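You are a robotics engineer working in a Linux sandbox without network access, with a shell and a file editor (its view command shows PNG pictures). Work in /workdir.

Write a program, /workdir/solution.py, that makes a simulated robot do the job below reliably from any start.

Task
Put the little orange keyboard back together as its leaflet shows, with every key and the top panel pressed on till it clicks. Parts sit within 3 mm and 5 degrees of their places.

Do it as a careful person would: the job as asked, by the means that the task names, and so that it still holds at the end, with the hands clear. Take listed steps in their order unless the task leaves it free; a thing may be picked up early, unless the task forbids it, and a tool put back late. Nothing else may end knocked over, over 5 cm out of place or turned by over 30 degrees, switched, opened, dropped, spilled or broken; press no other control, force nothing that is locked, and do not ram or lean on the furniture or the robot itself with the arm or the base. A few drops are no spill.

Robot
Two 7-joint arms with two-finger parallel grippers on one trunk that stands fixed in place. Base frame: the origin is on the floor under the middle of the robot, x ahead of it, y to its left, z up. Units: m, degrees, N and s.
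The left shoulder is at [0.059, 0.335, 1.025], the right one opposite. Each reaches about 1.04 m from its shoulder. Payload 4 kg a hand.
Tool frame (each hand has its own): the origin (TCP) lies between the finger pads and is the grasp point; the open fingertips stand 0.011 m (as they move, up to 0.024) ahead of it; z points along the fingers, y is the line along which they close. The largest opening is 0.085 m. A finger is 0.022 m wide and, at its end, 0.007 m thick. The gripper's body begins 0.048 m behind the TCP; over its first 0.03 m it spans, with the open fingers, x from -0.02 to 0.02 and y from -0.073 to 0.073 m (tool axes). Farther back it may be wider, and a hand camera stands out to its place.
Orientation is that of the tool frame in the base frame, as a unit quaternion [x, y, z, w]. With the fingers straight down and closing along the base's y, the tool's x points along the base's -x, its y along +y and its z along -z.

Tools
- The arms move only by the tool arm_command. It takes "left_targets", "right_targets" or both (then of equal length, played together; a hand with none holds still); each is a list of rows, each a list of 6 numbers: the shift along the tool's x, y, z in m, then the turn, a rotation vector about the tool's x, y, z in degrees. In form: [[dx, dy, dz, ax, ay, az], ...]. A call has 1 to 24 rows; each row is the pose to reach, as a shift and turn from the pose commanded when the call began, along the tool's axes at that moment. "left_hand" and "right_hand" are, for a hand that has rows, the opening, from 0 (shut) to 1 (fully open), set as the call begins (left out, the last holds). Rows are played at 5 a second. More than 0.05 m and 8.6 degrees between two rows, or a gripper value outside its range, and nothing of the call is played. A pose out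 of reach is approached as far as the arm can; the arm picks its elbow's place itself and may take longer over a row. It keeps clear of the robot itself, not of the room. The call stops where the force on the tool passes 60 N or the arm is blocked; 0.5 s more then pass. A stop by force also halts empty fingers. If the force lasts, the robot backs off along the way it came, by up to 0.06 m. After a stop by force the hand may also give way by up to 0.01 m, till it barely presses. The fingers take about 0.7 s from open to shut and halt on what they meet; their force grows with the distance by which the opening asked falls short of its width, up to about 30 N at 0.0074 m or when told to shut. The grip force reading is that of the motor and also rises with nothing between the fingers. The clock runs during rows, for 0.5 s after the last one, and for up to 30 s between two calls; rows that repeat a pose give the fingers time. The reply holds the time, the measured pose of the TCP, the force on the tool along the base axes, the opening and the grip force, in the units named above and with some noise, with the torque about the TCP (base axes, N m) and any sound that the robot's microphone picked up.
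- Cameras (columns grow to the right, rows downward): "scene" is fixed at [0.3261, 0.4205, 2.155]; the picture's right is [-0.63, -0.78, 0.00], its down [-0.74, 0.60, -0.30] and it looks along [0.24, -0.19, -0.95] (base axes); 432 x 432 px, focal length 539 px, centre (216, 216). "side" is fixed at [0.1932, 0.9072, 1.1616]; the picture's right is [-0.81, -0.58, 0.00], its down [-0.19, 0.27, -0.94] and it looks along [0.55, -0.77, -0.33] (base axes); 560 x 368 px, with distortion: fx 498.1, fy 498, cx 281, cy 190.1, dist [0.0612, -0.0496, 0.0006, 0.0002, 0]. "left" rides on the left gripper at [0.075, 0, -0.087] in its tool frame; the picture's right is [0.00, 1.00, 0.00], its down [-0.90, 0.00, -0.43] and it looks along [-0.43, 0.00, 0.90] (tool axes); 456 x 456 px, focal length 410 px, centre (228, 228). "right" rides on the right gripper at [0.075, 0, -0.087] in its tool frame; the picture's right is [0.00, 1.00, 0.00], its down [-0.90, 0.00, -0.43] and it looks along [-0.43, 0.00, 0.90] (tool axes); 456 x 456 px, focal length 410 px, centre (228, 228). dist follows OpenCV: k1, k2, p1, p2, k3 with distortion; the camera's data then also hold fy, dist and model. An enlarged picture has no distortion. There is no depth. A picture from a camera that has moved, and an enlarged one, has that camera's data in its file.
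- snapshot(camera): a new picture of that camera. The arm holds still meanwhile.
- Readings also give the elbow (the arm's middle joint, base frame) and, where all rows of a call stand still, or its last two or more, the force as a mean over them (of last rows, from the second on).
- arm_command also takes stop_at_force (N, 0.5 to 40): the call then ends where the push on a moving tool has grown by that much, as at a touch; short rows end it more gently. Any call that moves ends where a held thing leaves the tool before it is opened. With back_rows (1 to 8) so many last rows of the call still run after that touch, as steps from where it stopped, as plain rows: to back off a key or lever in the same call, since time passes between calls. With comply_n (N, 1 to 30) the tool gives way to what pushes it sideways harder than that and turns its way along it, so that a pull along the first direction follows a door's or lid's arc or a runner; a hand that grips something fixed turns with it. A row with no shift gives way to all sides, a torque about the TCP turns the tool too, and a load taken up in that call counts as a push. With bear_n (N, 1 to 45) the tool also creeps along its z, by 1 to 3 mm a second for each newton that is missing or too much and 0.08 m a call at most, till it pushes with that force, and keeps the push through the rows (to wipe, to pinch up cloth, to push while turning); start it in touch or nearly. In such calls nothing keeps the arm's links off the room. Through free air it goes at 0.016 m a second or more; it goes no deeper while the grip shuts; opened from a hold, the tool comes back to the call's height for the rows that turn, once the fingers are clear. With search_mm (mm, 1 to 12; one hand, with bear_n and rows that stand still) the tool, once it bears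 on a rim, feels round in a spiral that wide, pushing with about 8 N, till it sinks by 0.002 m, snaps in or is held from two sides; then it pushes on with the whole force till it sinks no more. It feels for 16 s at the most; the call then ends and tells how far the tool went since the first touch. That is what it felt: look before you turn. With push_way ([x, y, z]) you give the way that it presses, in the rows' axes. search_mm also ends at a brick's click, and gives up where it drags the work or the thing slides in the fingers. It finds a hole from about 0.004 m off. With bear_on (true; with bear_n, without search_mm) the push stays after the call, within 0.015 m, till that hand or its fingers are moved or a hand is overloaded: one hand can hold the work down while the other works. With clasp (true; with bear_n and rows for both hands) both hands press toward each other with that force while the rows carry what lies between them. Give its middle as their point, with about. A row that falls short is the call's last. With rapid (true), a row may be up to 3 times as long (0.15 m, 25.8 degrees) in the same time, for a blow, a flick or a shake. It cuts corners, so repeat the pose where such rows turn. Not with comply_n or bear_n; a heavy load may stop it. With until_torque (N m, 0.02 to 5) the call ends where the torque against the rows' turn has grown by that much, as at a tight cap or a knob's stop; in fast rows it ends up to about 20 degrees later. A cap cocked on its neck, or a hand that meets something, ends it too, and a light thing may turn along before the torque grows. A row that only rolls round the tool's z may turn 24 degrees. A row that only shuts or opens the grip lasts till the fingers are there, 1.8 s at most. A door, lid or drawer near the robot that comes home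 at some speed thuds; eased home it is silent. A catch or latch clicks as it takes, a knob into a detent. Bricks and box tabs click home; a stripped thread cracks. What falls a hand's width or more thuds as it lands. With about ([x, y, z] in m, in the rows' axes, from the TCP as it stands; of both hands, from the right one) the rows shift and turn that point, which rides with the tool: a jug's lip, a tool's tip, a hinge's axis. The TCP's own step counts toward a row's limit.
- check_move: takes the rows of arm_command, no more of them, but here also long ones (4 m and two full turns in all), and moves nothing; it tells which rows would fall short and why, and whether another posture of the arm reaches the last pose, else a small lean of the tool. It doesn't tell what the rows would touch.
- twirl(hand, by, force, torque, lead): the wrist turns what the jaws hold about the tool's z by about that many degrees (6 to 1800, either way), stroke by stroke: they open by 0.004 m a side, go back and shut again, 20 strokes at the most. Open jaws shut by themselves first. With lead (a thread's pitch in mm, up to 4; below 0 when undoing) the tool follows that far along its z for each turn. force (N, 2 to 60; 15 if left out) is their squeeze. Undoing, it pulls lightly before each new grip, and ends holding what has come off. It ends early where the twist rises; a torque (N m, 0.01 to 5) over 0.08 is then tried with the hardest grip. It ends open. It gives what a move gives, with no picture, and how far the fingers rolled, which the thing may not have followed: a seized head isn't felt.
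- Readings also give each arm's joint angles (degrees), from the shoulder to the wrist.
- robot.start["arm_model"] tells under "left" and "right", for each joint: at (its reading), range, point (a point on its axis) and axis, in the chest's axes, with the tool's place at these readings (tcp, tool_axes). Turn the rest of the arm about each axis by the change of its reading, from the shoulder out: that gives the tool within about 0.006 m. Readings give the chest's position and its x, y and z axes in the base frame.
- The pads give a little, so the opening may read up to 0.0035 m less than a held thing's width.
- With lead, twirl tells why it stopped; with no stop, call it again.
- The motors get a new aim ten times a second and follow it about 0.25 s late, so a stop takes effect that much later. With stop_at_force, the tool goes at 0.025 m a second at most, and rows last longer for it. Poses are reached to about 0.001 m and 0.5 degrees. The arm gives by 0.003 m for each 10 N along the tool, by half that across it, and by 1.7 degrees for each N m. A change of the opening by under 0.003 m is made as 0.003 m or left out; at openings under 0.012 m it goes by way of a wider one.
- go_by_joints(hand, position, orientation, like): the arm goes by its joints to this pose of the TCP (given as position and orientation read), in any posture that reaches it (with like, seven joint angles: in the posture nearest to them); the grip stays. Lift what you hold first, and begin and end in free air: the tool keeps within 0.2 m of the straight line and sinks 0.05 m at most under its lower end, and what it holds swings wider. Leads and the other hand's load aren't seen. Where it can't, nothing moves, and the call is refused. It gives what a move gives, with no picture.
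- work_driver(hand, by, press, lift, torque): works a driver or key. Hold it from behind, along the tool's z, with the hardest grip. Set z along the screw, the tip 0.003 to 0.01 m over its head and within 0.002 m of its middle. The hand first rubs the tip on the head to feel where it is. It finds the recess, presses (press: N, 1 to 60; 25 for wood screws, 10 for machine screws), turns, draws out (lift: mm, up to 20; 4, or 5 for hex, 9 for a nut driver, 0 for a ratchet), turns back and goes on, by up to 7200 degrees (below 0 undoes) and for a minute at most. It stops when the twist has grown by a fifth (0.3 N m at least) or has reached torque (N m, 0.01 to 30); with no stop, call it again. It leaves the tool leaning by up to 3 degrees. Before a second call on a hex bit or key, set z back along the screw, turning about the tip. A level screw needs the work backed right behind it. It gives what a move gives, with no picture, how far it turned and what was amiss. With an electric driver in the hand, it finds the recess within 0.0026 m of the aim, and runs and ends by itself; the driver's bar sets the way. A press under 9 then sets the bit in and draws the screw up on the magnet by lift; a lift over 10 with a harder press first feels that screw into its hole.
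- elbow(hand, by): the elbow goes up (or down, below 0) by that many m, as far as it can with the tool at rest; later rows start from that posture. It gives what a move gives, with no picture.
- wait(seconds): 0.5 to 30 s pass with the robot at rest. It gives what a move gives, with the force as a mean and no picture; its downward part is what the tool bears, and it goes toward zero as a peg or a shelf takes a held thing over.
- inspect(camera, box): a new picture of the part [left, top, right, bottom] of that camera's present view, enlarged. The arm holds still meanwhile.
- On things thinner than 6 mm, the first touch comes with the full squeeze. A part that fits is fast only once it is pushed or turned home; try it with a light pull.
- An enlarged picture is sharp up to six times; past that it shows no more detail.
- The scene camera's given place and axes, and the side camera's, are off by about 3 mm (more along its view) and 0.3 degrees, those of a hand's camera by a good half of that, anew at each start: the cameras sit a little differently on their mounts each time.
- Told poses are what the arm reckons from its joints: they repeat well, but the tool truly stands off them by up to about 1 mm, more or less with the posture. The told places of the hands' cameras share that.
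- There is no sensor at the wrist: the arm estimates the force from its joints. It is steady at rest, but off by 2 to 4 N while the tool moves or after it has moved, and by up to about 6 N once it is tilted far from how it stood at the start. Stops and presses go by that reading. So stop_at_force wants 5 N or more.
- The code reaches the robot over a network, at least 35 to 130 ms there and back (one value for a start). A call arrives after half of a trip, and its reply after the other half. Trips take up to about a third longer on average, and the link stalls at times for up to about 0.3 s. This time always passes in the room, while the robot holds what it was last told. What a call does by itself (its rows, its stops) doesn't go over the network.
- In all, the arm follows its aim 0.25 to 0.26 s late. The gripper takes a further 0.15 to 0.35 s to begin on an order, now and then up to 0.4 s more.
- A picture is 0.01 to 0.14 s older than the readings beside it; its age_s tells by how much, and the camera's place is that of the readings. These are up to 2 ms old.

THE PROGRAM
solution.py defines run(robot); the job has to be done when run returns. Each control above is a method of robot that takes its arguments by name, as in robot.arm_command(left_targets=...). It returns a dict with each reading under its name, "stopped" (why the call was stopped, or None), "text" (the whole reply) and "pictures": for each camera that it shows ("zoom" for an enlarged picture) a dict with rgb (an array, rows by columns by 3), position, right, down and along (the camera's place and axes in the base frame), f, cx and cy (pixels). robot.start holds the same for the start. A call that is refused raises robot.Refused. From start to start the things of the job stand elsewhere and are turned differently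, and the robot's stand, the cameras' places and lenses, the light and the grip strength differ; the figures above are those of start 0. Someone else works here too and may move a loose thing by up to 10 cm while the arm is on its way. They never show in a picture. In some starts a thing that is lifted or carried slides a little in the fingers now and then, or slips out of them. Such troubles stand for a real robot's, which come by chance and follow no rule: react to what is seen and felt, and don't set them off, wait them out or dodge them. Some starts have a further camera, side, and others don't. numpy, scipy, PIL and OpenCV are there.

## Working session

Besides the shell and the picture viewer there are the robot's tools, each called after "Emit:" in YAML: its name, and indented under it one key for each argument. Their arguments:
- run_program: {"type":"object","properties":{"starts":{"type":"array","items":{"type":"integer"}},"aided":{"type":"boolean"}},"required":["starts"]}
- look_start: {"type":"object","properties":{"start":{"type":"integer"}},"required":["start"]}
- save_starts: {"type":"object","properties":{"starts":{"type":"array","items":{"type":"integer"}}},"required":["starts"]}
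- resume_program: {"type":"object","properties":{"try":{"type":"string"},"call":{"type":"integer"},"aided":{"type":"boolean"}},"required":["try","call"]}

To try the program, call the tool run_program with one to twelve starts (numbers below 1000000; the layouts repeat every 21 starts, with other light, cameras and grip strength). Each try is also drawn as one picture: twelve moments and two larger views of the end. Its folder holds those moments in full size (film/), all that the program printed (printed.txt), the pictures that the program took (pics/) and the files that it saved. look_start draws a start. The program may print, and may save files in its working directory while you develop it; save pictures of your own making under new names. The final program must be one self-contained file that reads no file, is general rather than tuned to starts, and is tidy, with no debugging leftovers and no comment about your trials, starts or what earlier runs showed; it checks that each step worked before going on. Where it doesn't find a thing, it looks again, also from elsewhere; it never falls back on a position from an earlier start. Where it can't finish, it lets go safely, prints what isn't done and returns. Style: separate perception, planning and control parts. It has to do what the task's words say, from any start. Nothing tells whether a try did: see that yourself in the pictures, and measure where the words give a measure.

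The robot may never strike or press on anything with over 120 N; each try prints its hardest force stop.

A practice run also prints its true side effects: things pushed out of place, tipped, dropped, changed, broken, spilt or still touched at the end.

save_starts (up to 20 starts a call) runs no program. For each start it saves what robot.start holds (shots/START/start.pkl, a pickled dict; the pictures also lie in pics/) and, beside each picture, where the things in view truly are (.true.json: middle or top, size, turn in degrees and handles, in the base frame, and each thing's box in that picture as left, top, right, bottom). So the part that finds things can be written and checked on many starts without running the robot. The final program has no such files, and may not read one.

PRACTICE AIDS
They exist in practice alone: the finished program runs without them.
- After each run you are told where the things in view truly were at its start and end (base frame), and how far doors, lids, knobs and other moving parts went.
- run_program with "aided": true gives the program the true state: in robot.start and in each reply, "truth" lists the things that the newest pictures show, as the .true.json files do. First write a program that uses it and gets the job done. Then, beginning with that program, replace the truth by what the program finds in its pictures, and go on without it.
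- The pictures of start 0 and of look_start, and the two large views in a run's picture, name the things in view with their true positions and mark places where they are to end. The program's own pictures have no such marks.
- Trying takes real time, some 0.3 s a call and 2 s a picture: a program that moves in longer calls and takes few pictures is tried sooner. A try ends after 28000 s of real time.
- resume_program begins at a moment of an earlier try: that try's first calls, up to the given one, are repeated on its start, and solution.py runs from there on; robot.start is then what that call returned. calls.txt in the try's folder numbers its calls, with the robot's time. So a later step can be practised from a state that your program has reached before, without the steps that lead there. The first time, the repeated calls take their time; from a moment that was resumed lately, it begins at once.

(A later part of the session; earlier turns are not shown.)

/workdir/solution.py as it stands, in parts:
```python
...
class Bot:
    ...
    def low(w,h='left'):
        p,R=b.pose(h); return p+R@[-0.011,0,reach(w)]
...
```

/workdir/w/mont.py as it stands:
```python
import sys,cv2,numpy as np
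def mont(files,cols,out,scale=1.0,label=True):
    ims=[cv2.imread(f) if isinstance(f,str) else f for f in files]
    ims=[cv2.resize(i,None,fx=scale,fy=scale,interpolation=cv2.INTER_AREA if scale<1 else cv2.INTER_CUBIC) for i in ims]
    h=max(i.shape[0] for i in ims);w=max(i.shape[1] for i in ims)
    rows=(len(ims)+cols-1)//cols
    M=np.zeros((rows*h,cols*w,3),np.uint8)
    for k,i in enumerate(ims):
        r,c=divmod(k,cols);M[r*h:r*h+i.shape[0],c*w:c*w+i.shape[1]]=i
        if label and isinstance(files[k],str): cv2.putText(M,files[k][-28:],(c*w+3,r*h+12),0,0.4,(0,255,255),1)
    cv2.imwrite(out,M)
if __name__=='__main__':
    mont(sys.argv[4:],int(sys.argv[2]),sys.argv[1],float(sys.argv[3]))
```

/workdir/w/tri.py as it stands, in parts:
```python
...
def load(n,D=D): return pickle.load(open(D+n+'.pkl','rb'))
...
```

View /workdir/w/a.png

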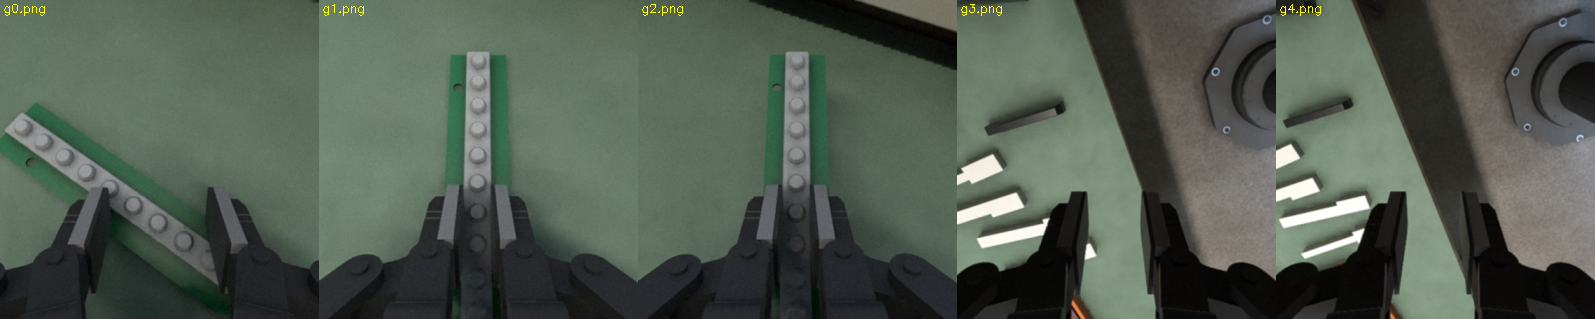

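```bash
cd /workdir; mkdir -p src; cat > src/00_head.py <<'E'
"""Put the little keyboard together in the order of its leaflet.

The parts are found and measured with the hand cameras by fitting edge models to the pictures.
Each one is set on its pegs while the camera sees both part and case, and is then pressed home.

Parts of this file: geometry, the shapes of the things, perception, planning, control, the job.
Lengths are in metres and angles in degrees, except where a name or a comment says mm.
"""
import itertools

import cv2
import numpy as np
from scipy.spatial import ConvexHull
from scipy.spatial.transform import Rotation

MM = 0.001


# ======================================================================================
# Geometry
# ======================================================================================

def turn(axis, degrees):
    """A turn about one axis, as a 4 x 4 pose."""
    pose = np.eye(4)
    pose[:3, :3] = Rotation.from_euler(axis, degrees, degrees=True).as_matrix()
    return pose


def shift(x=0.0, y=0.0, z=0.0):
    pose = np.eye(4)
    pose[:3, 3] = x, y, z
    return pose


def twist(step):
    """The pose for a shift and a rotation vector in radians."""
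    pose = shift(*step[:3])
    pose[:3, :3] = Rotation.from_rotvec(step[3:]).as_matrix()
    return pose


def untwist(pose):
    return np.r_[pose[:3, 3], Rotation.from_matrix(pose[:3, :3]).as_rotvec()]


def inverse(pose):
    result = np.eye(4)
    result[:3, :3] = pose[:3, :3].T
    result[:3, 3] = -pose[:3, :3].T @ pose[:3, 3]
    return result


def apply(pose, points):
    return np.asarray(points, float) @ pose[:3, :3].T + pose[:3, 3]


def flat(x, y, z, yaw):
    return shift(x, y, z) @ turn("z", yaw)


def yaw_of(pose):
    return float(np.degrees(np.arctan2(pose[1, 0], pose[0, 0])))


def wrap(degrees):
    return (degrees + 180.0) % 360.0 - 180.0


def blend(start, end, share):
    """The pose a share of the way from start to end."""
    return start @ twist(untwist(inverse(start) @ end) * share)


def gap_between(first, second):
    """The gap between two convex outlines in the plane; below zero if they overlap."""
    best = -np.inf
    for one, other in ((first, second), (second, first)):
        sides = np.roll(one, -1, axis=0) - one
        normals = np.stack([sides[:, 1], -sides[:, 0]], axis=1)
        normals /= np.linalg.norm(normals, axis=1, keepdims=True) + 1e-12
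        near, far = one @ normals.T, other @ normals.T
        best = max(best, (far.min(0) - near.max(0)).max(), (near.min(0) - far.max(0)).max())
    return best

E
cat > src/10_shapes.py <<'E'

# ======================================================================================
# The shapes of the things, in mm. Own axes: x to the keyboard's back, y to its left, z up,
# with the origin under the middle.
# ======================================================================================

def rectangle(x0, x1, y0, y1, z):
    return [(x0, y0, z), (x1, y0, z), (x1, y1, z), (x0, y1, z)]


def block(x0, x1, y0, y1, z0, z1):
    return rectangle(x0, x1, y0, y1, z0) + rectangle(x0, x1, y0, y1, z1)


def circle(x, y, z, radius, corners=8):
    angles = np.arange(corners) * 2 * np.pi / corners
    reach = radius * (1 + 1 / np.cos(np.pi / corners)) / 2
    return [(x + reach * np.cos(a), y + reach * np.sin(a), z) for a in angles]


def loop(points):
    return list(zip(points, points[1:] + points[:1]))


class Shape:
    """Convex solids, which hide what is behind them, and the edges that show in a picture."""

    def __init__(self, solids, edges, spacing=3.0):
        self.solids = [np.array(solid, float) * MM for solid in solids]
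        self.faces = [np.unique(ConvexHull(solid).equations.round(7), axis=0) for solid in self.solids]
        corners = np.vstack(self.solids)
        self.low, self.high = corners.min(0), corners.max(0)
        points, tangents, numbers = [], [], []
        for number, (start, end) in enumerate(np.array(edges, float).reshape(-1, 2, 3)):
            length = np.linalg.norm(end - start)
            count = max(1, int(round(length / spacing)), min(4, int(length / 2.5)))
            margin = min(1.2 / length, 0.25)
            for share in margin + (np.arange(count) + 0.5) / count * (1 - 2 * margin):
                points.append((start + share * (end - start)) * MM)
                tangents.append((end - start) / length)
                numbers.append(number)
        self.points, self.tangents, self.numbers = np.array(points), np.array(tangents), np.array(numbers)

    def corners(self, pose):
        return apply(pose, block(self.low[0], self.high[0], self.low[1], self.high[1], self.low[2], self.high[2]))

    def outline(self, pose):
        """The ground that the thing covers."""
        return cv2.convexHull(self.corners(pose)[:, :2].astype(np.float32))[:, 0].astype(float)


KEY_PITCH = 23.6
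WHITE_Y = [(3.5 - n) * KEY_PITCH for n in range(8)]
BLACK_Y = [(3.0 - n) * KEY_PITCH for n in (0, 1, 3, 4, 5)]
BED_Z = 20.0        # the keys sit on this level of the case
PEG_Z = 29.5        # the tops of their pegs
DECK_Z = 37.0       # the top panel sits on this level


def white_key(left_notch, right_notch):
    half, narrow, shoulder = 11.1, 5.2, -25.0
    left, right = (narrow if left_notch else half), (-narrow if right_notch else -half)
    plan = [(-70, -half)] + [(shoulder, -half), (shoulder, right)] * right_notch + [(70, right), (70, left)]
    plan += [(shoulder, left), (shoulder, half)] * left_notch + [(-70, half)]
    edges = loop([(x, y, 16) for x, y in plan]) + loop([(x, y, 0) for x, y in plan])
    return Shape([block(-70, shoulder, -half, half, 0, 16), block(-70, 70, right, left, 0, 16)], edges)


def black_key():
    top = rectangle(-42.5, 26.5, -4.5, 4.5, 26)
    waist = rectangle(-46.5, 26.5, -5.5, 5.5, 16)
    edges = loop(top) + loop(rectangle(-46.5, 46.5, -5.5, 5.5, 16)) + loop(rectangle(-46.5, 46.5, -5.5, 5.5, 0))
    return Shape([block(-46.5, 46.5, -5.5, 5.5, 0, 16), top + waist], edges, spacing=2.5)


def contact_board():
    """Its x runs along it; it is the same from both ends."""
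    domes = [circle(x, 0, 6, 4.5) + circle(x, 0, 11, 2.8) for x in np.arange(-6, 7) * 13.9]
    edges = loop(rectangle(-92, 92, -16, 16, 1.6)) + loop(rectangle(-90.3, 90.3, -6.4, 6.4, 6))
    for side in (-1, 1):
        edges += loop(circle(70 * side, 11.3 * side, 1.6, 2.6))
    for dome in domes:
        edges += loop(dome[8:])
    return Shape([block(-92, 92, -16, 16, 0, 1.6), block(-90.3, 90.3, -6.4, 6.4, 0, 6)] + domes, edges, spacing=4.0)


def top_panel():
    buttons = [block(-1, 17, y - 9, y + 9, 16, 19) for y in (-34, -60, -86)]
    edges = loop(rectangle(-28, 28, -110, 110, 16)) + loop(rectangle(-28, 28, -110, 110, 0))
    for button in buttons:
        edges += loop(button[4:])
    return Shape([block(-28, 28, -110, 110, 0, 16)] + buttons, edges, spacing=4.0)


def keyboard_case():
    inner, outer, kink = 96.6, 110.0, 40.0
    solids = [block(-92.5, 92.5, -outer, outer, 0, 8), block(56.5, 92.5, -inner, inner, 0, DECK_Z),
              block(29.5, 56.5, -inner, inner, 0, BED_Z), block(-82.5, -19, -inner, inner, 0, BED_Z),
              block(-92.5, -88.5, -inner, inner, 0, 19)]
    across = [(92.5, DECK_Z), (56.5, DECK_Z), (56.5, BED_Z), (29.5, BED_Z), (29.5, 8), (-19, BED_Z),
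              (-72.5, BED_Z), (-80.5, BED_Z), (-88.5, 19), (-92.5, 19), (-92.5, 0)]
    edges = [((x, -inner, z), (x, inner, z)) for x, z in across]
    profile = [(-92.5, 23), (kink, DECK_Z), (92.5, DECK_Z)]
    for side in (-1, 1):
        walls = (side * inner, side * outer)
        solids.append([(x, y, z) for x, z in profile + [(92.5, 0), (-92.5, 0)] for y in walls])
        for y in walls:
            line = [(x, y, z) for x, z in profile]
            edges += zip(line, line[1:])
        edges += [((x0, walls[0], BED_Z), (x1, walls[0], BED_Z)) for x0, x1 in ((-82.5, -19), (29.5, 56.5))]
        post = circle(74.5, side * 80, DECK_Z, 4) + circle(74.5, side * 80, 47, 2.65)
        solids.append(post)
        edges += loop(post[:8]) + loop(post[8:])
    pegs = [(-63.5, y) for y in WHITE_Y] + [(-26.5, y) for y in BLACK_Y] + [(43.5, y) for y in WHITE_Y + BLACK_Y]
    for x, y in pegs:
        tip = rectangle(x - 2, x + 2, y - 0.8, y + 0.8, PEG_Z)
        solids.append(block(x - 3, x + 3, y - 2, y + 2, BED_Z, 26.5) + tip)
        edges += loop(tip) + loop(rectangle(x - 3, x + 3, y - 2, y + 2, 26.5))
    return Shape(solids, edges, spacing=5.0)


SHAPES = {
    "case": keyboard_case(),
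    "board": contact_board(),
    "black key": black_key(),
    "C key": white_key(False, True),
    "D key": white_key(True, True),
    "E key": white_key(True, False),
    "end key": white_key(False, False),
    "panel": top_panel(),
}
WHITE_KEYS = ("C key", "D key", "E key", "end key")


def white_places(*numbers):
    return [flat(-15.5 * MM, WHITE_Y[n] * MM, BED_Z * MM, 0) for n in numbers]


# The steps of the leaflet: a kind of part, and its places in the case.
LEAFLET = [
    ("board", [flat(5.2 * MM, 0, 8 * MM, 90)]),
    ("black key", [flat(8 * MM, y * MM, BED_Z * MM, 0) for y in BLACK_Y]),
    ("C key", white_places(0, 3)),
    ("D key", white_places(1, 4, 5)),
    ("E key", white_places(2, 6)),
    ("end key", white_places(7)),
    ("panel", [flat(64.5 * MM, 0, DECK_Z * MM, 0)]),
]

PAD_HALF = 0.011        # half a finger's width
PAD_THICK = 0.007
WIDEST = 0.085
WRIST_BACK = 0.3095     # from the TCP back to the wrist
CAMERA_MOUNT = shift(0.075, 0, -0.087) @ turn("y", -25.42) @ turn("z", 90)


def fingertip(opening):
    """How far the fingertips stand ahead of the TCP; they swing on links."""
    return np.sqrt(0.057 ** 2 - ((opening - 0.011) / 2) ** 2) - 0.0328


def finger_solids(opening):
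    """The fingers and their links in the tool frame, as the corners of convex solids."""
    tip, inner = fingertip(opening), opening / 2
    one = [block(-PAD_HALF, PAD_HALF, inner, inner + PAD_THICK, tip - 0.038, tip),
           block(-0.008, 0.008, inner + 0.006, inner + 0.014, tip - 0.045, tip - 0.0065),
           rectangle(-0.014, 0.014, inner + 0.002, inner + 0.042, tip - 0.042)
           + rectangle(-0.02, 0.02, 0.008, 0.07, -0.06)]
    return [np.array(solid) * (1, side, 1) for solid in one for side in (-1, 1)]

E
cat > src/20_fit.py <<'E'

# ======================================================================================
# Perception
# ======================================================================================

class View:
    """A picture of a hand camera, with the camera's pose and the pixels that the fingers hide."""

    def __init__(self, picture, opening):
        self.rgb = picture["rgb"].astype(np.float32)
        self.f = float(picture["f"])
        self.centre = np.array([picture["cx"], picture["cy"]]) - 0.5
        if picture.get("dist") is not None:
            lens = np.array([[self.f, 0, self.centre[0]], [0, picture["fy"], self.centre[1]], [0, 0, 1]])
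            square = lens.copy()
            square[1, 1] = self.f
            self.rgb = cv2.undistort(self.rgb, lens, np.array(picture["dist"], float), None, square)
        axes = np.stack([picture["right"], picture["down"], picture["along"]], axis=1)
        self.pose = shift(*picture["position"])
        self.pose[:3, :3] = Rotation.from_matrix(axes).as_matrix()
        self.tool = self.pose @ inverse(CAMERA_MOUNT)
        self.smooth = cv2.GaussianBlur(self.rgb, (0, 0), 0.6)
        hidden = np.zeros(self.rgb.shape[:2], np.uint8)
        for solid in finger_solids(opening):
            pixels = self.project(apply(self.tool, solid))
            cv2.fillConvexPoly(hidden, cv2.convexHull(pixels.round().astype(np.int32)), 1)
        margin = 2 * int(self.f * 0.022) + 1
        self.free = 1 - cv2.dilate(hidden, cv2.getStructuringElement(cv2.MORPH_ELLIPSE, (margin, margin)))

    def project(self, points):
        local = apply(inverse(self.pose), points)
        return self.centre + self.f * local[..., :2] / np.maximum(local[..., 2:], 1e-3)

    def on_level(self, pixels, z):
        """Where the rays through these pixels meet a level plane."""
        slopes = (np.asarray(pixels, float) - self.centre) / self.f
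        rays = np.concatenate([slopes, np.ones_like(slopes[..., :1])], axis=-1) @ self.pose[:3, :3].T
        return self.pose[:3, 3] + rays * (z - self.pose[2, 3]) / np.minimum(rays[..., 2:], -1e-3)

    def shows(self, pixels, border=3):
        height, width = self.free.shape
        x, y = np.moveaxis(np.round(pixels).astype(int), -1, 0)
        inside = (x >= border) & (y >= border) & (x < width - border) & (y < height - border)
        return inside & (self.free[y.clip(0, height - 1), x.clip(0, width - 1)] > 0)


def sample(image, pixels):
    pixels = pixels.astype(np.float32)
    return cv2.remap(image, pixels[..., 0], pixels[..., 1], cv2.INTER_LINEAR, borderMode=cv2.BORDER_REPLICATE)


def hidden_by(points, eye, bodies):
    """Which of the points lie behind one of the bodies, given as (shape, pose), seen from the eye."""
    hidden = np.zeros(len(points), bool)
    for shape, pose in bodies:
        ends, start = apply(inverse(pose), points), apply(inverse(pose), eye)
        for faces in shape.faces:
            at_eye = faces[:, :3] @ start + faces[:, 3] + 0.1 * MM
            at_end = ends @ faces[:, :3].T + faces[:, 3] + 0.1 * MM
            share = at_eye / np.where(at_eye == at_end, 1e-12, at_eye - at_end)
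            enters = np.where((at_eye > 0) & (at_end <= 0), share, 0).max(1)
            leaves = np.where((at_eye <= 0) & (at_end > 0), share, 1).min(1)
            hidden |= (enters < leaves) & ~((at_eye > 0) & (at_end > 0)).any(1)
    return hidden


class EdgeModel:
    """Points on the edges of some bodies that move as one, as far as a view shows them."""

    STEP = 0.5      # pixels between the samples across an edge

    def __init__(self, view, members, pose, others=()):
        self.view = view
        points = np.vstack([apply(place, shape.points) for shape, place in members])
        tangents = np.vstack([shape.tangents @ place[:3, :3].T for shape, place in members])
        numbers = np.concatenate([shape.numbers + 1000 * n for n, (shape, _) in enumerate(members)])
        keep = view.shows(view.project(apply(pose, points)))
        bodies = [(shape, pose @ place) for shape, place in members] + list(others)
        keep[keep] = ~hidden_by(apply(pose, points[keep]), view.pose[:3, 3], bodies)
        self.points, self.tangents, self.numbers = points[keep], tangents[keep], numbers[keep]
        self.share_shown = keep.mean()

    def lay(self, pose):
        """The points' pixels, the edges' directions there, and how a twist moves them crosswise."""
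        view = self.view
        pixels = view.project(apply(pose, self.points))
        along = view.project(apply(pose, self.points + 1e-4 * self.tangents)) - pixels
        along /= np.linalg.norm(along, axis=1, keepdims=True) + 1e-12
        across = np.stack([-along[:, 1], along[:, 0]], axis=1)
        to_camera = inverse(view.pose) @ pose
        local = apply(to_camera, self.points)
        slope = np.column_stack([across, -(across * local[:, :2]).sum(1) / local[:, 2]]) * view.f / local[:, 2:]
        slope = slope @ to_camera[:3, :3]
        return pixels, along, across, np.hstack([slope, np.cross(self.points, slope)])

    def contrast(self, pixels, along, across, reach):
        """The colour change per pixel, relative to the brightness, on a line across each point."""
        offsets = np.arange(-reach - self.STEP, reach + 1.5 * self.STEP, self.STEP)
        line = pixels[:, None] + offsets[None, :, None] * across[:, None]
        colours = sum(sample(self.view.smooth, line + side * along[:, None]) for side in (-1.5, 0, 1.5)) / 3
        change = np.linalg.norm(colours[:, 2:] - colours[:, :-2], axis=2) / (2 * self.STEP)
        return change / (colours[:, 1:-1].mean(2) + 60), offsets[1:-1]

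    def search(self, pose, spans):
        """The best pose on a grid of twists; spans gives the half range of each of the six."""
        pixels, along, across, slopes = self.lay(pose)
        effect = np.sqrt((slopes ** 2).max(0)) * spans
        counts = np.ceil(effect / 1.5)
        while np.prod(2 * counts + 1) > 30000:
            counts = np.ceil(counts * 0.85 - 0.01)
        grid = np.array(list(itertools.product(*(np.linspace(-s, s, 2 * int(c) + 1) for s, c in zip(spans, counts)))))
        reach = int(min(effect.sum(), 80)) + 2
        contrast, _ = self.contrast(pixels, along, across, reach)
        strength = cv2.GaussianBlur((contrast / (contrast + 0.08)).astype(np.float32), (9, 1), 1.5)
        weights = np.bincount(self.numbers)[self.numbers] ** -0.3
        scores = np.zeros(len(grid))
        for row, slope, weight in zip(strength, slopes, weights):
            scores += weight * row[((grid @ slope + reach) / self.STEP).round().astype(int).clip(0, len(row) - 1)]
        return pose @ twist(grid[scores.argmax()])

    def measure(self, pose, reach):
        """How far from each point the picture's edge lies, how clear it is, and the slopes of that."""
        pixels, along, across, slopes = self.lay(pose)
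        contrast, offsets = self.contrast(pixels, along, across, reach + 1)
        middle = contrast[:, 1:-1]
        peaks = (middle >= contrast[:, :-2]) & (middle > contrast[:, 2:])
        best = (peaks * np.sqrt(middle) * np.exp(-0.5 * (offsets[1:-1] / reach) ** 2)).argmax(1)
        rows = np.arange(len(best))
        before, top, after = (contrast[rows, best + n] for n in range(3))
        fine = 0.5 * (after - before) / np.maximum(2 * top - before - after, 1e-6)
        clear = peaks[rows, best] * np.clip((top - 0.02) / 0.06, 0, 1)
        return offsets[best + 1] + self.STEP * fine.clip(-1, 1), clear, slopes


class Fit:
    """A pose fitted to a picture, and the share of the visible edge points that bear it out."""

    def __init__(self, pose, support=0.0, count=0, share_shown=0.0):
        self.pose, self.support, self.count, self.share_shown = pose, support, count, share_shown


def per_axis(x, y, z, roll, pitch, yaw):
    """Six tolerances, given in mm and degrees, as a twist."""
    return np.r_[np.array([x, y, z]) * MM, np.radians([roll, pitch, yaw])]


def fit_pose(view, members, guess, spread, spans=None, others=(), pivot=(0, 0, 0)):
    """Fit the edges of members, (shape, place) pairs, to a view.

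    spread tells how far the pose is likely to be from the guess and spans how far to search,
    both in the thing's own axes about the pivot; others are bodies that may hide it.
    """
    members = [(shape, shift(*-np.array(pivot)) @ place) for shape, place in members]
    pose = guess = guess @ shift(*pivot)
    model = EdgeModel(view, members, pose, others)
    if spans is not None and len(model.points) >= 12:
        pose = model.search(pose, spans)
        model = EdgeModel(view, members, pose, others)
    if len(model.points) < 12:
        return Fit(guess @ shift(*-np.array(pivot)))
    stiffness = np.diag(1 / spread ** 2)
    for reach in (3.0, 2.5, 2.0, 1.5, 1.5, 1.2, 1.2):
        offsets, clear, slopes = model.measure(pose, reach)
        weights = clear / (1 + (offsets / (0.4 * reach)) ** 2) / 1.2 ** 2
        normal = slopes.T @ (slopes * weights[:, None]) + stiffness
        pull = slopes.T @ (weights * offsets) - stiffness @ untwist(inverse(guess) @ pose)
        pose = pose @ twist(np.linalg.solve(normal, pull))
    offsets, clear, _ = model.measure(pose, 1.5)
    support = np.mean(np.minimum(2 * clear, 1) * (np.abs(offsets) < 1.2))
    return Fit(pose @ shift(*-np.array(pivot)), support, len(offsets), model.share_shown)


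def alone(kind):
    return [(SHAPES[kind], np.eye(4))]

E
cat > w/dev.py <<'E'
import sys,pickle,glob,json,time,os
_src=''.join(open(f).read() for f in sorted(glob.glob('/workdir/src/[0-8]*.py')))
exec(compile(_src,'/workdir/w/_all.py','exec')); open('/workdir/w/_all.py','w').write(_src)
np.set_printoptions(precision=2,suppress=True,linewidth=170)
sys.path.insert(0,'/workdir/w')
from mont import mont
def lp(f): return pickle.load(open(f,'rb'))
def mmdeg(T):
    t=untwist(T); return np.r_[t[:3]*1000,np.degrees(t[3:])]
def draw(view,items,s=2,others=()):
    im=cv2.resize(view.rgb[...,::-1].astype(np.uint8),None,fx=s,fy=s,interpolation=cv2.INTER_CUBIC)
    for members,pose in items:
        m=EdgeModel(view,members,pose,others)
        if len(m.points)<2: continue
        off,clear,_=m.measure(pose,1.5)
        for p,o,c in zip(m.lay(pose)[0],off,clear):
            cv2.circle(im,tuple(np.round(((p+.5)*s-.5)*8).astype(int)),9,(0,255,0) if c>.3 and abs(o)<1.2 else (0,0,255),-1,cv2.LINE_AA,3)
    cs,_=cv2.findContours(cv2.resize(view.free,None,fx=s,fy=s,interpolation=0),cv2.RETR_LIST,cv2.CHAIN_APPROX_NONE); cv2.drawContours(im,cs,-1,(255,120,0),1)
    return im
E
cat > w/t1.py <<'E'
from dev import *
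M=[]
for s in range(20):
    d=lp(f'/workdir/shots/{s}/start.pkl')
    for h in ('left','right'):
        p=d['pictures'][h]; assert 'dist' not in p
        T=shift(*d[h+'_position']); T[:3,:3]=Rotation.from_quat(d[h+'_orientation']).as_matrix()
        M.append(mmdeg(inverse(T)@View(p,0.085).tool))
print(np.mean(M,0),np.std(M,0))
D='/workdir/runs/004_start0/'
ims=[]
for n in ('c0','c1','c2','c3'):
    v=View(lp(D+n+'.pkl'),0.085); g=flat(0.674,0.09,0.74,5); t=time.time()
    f=fit_pose(v,alone('case'),g,per_axis(5,5,3,.5,.5,2),per_axis(5,5,0,0,0,2))
    print(n,mmdeg(inverse(g)@f.pose),f.support,f.count,time.time()-t)
    ims.append(draw(v,[(alone('case'),f.pose)]))
mont(ims[:3:2],2,'a.png')
E
cd w; python3 t1.py
```

```text
[-0.09 -0.01 -0.26  0.01 -0.05  0.  ] [0.5  0.54 0.16 0.06 0.04 0.06]
c0 [ 0.82 -0.34 -2.22 -0.21 -0.05 -0.49] 0.8868041 788 0.0868380069732666
c1 [ 2.34  0.12 -0.6  -0.2  -0.35 -0.38] 0.82617635 747 0.056856632232666016
c2 [ 1.42 -0.54 -0.16 -0.39 -0.12 -0.31] 0.8451618 748 0.07776141166687012
c3 [ 0.32 -2.06 -0.88 -0.48  0.05 -0.23] 0.89617485 732 0.05121254920959473
```

View /workdir/w/a.png

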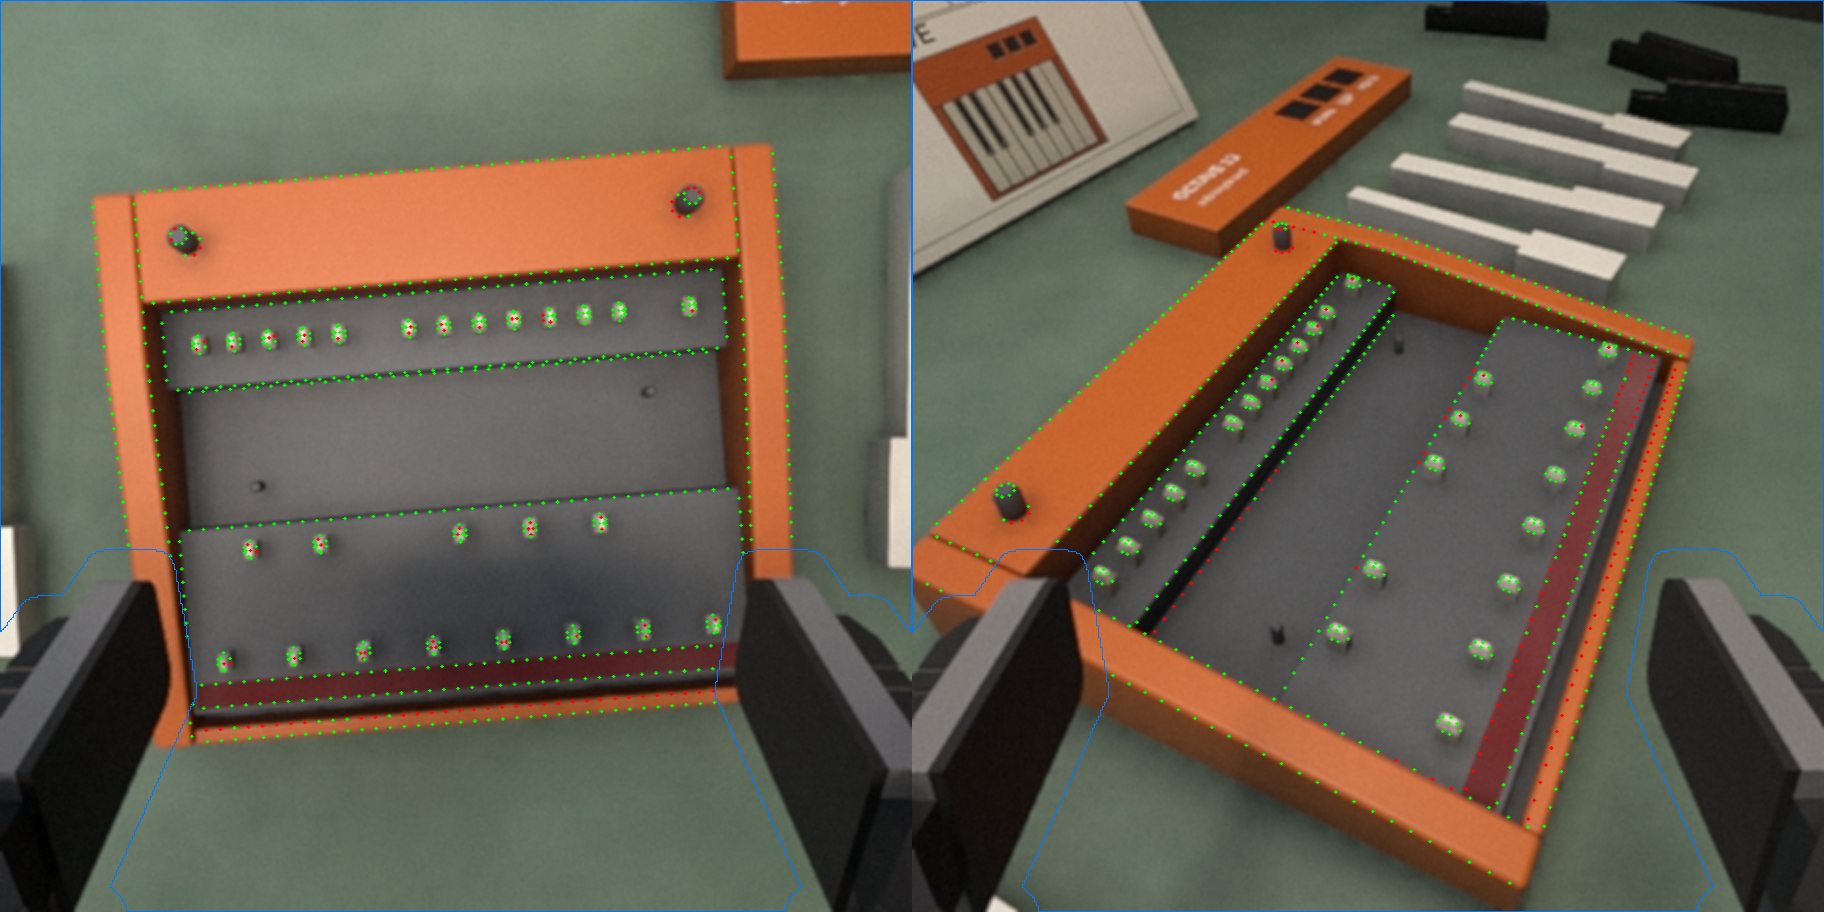

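```bash
cd /workdir/w; cat > t2.py <<'E'
from dev import *
def peredge(shape,obs,reach=3,maxn=1000):
    # obs: list of (view,pose)
    acc={}
    for v,pose in obs:
        m=EdgeModel(v,[(shape,np.eye(4))],pose)
        if len(m.points)<3: continue
        off,clear,sl=m.measure(pose,reach)
        for n in np.unique(m.numbers):
            k=(m.numbers==n)&(clear>.3)
            if k.sum()>=2: acc.setdefault(n,[]).append((np.median(off[k]),sl[k,:3].mean(0),k.sum()))
    for n,a in sorted(acc.items()):
        if n>maxn: continue
        A=np.array([x[1] for x in a])/1000; b=np.array([x[0] for x in a]); w=np.sqrt([x[2] for x in a])
        d=np.linalg.solve((A*w[:,None]).T@(A*w[:,None])+np.eye(3)*1,(A*w[:,None]).T@(b*w))
        P=shape.points[shape.numbers==n]
        print(n,P.mean(0)*1000,'t',shape.tangents[shape.numbers==n][0].round(1),'d',d,'n',len(a),'rms %.2f'%np.std(A@d-b))
if __name__=='__main__':
    import man
    obs=[(View(p,0.085),flat(0.674,0.09,0.74,5)@shift(-0.0001,0,0)) for n,p in man.pics.items()]
    peredge(SHAPES['case'],obs,3,16)
    st=lp('/workdir/runs/006_start0/K_under_st.pkl'); p=lp('/workdir/runs/006_start0/K_under.pkl')
    T=shift(*st['right_position']); T[:3,:3]=Rotation.from_quat(st['right_orientation']).as_matrix(); print(mmdeg(inverse(T)@View(p,0.085).tool))
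E
python3 t2.py
```

```text
0 [92.5 -0.  37. ] t [0. 1. 0.] d [ 0.2497 -0.     -0.1556] n 9 rms 0.69
1 [56.5 -0.  37. ] t [0. 1. 0.] d [ 0.164  -0.     -0.5132] n 10 rms 0.35
2 [56.5 -0.  20. ] t [0. 1. 0.] d [-0.3838 -0.      0.4755] n 10 rms 0.44
3 [29.5 -0.  20. ] t [0. 1. 0.] d [ 0.2099  0.     -0.2925] n 11 rms 0.31
4 [29.5 -0.   8. ] t [0. 1. 0.] d [0.3768 0.     0.784 ] n 11 rms 0.49
5 [-19.  -0.  20.] t [0. 1. 0.] d [ 0.127  -0.     -0.0734] n 11 rms 1.01
6 [-72.5  -0.   20. ] t [0. 1. 0.] d [ 0.6843 -0.     -0.0702] n 8 rms 0.87
7 [-80.5  -0.   20. ] t [0. 1. 0.] d [-0.0836  0.      0.3993] n 10 rms 0.70
8 [-88.5  -0.   19. ] t [0. 1. 0.] d [ 0.2858  0.     -1.4785] n 7 rms 1.90
9 [-92.5  -0.   19. ] t [0. 1. 0.] d [-0.0652  0.      1.2091] n 10 rms 0.80
10 [-92.5  -0.    0. ] t [0. 1. 0.] d [-0.1465  0.     -0.062 ] n 2 rms 0.53
11 [-26.25 -96.6   30.  ] t [1.  0.  0.1] d [-0.0284 -0.2368  0.2688] n 9 rms 0.56
12 [ 66.25 -96.6   37.  ] t [1. 0. 0.] d [-0.     -0.0649  0.1562] n 5 rms 1.07
13 [ -26.25 -110.     30.  ] t [1.  0.  0.1] d [-0.1063  0.3534  1.0061] n 9 rms 0.47
14 [  66.25 -110.     37.  ] t [1. 0. 0.] d [-0.      0.1982  0.6626] n 6 rms 1.03
15 [-50.75 -96.6   20.  ] t [1. 0. 0.] d [-0.      0.6468  1.354 ] n 5 rms 0.38
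16 [ 43.  -96.6  20. ] t [1. 0. 0.] d [0.     0.5731 1.1471] n 6 rms 0.56
[ 0.1157 -1.2224  0.0225  0.0823  0.0175  0.0324]
```

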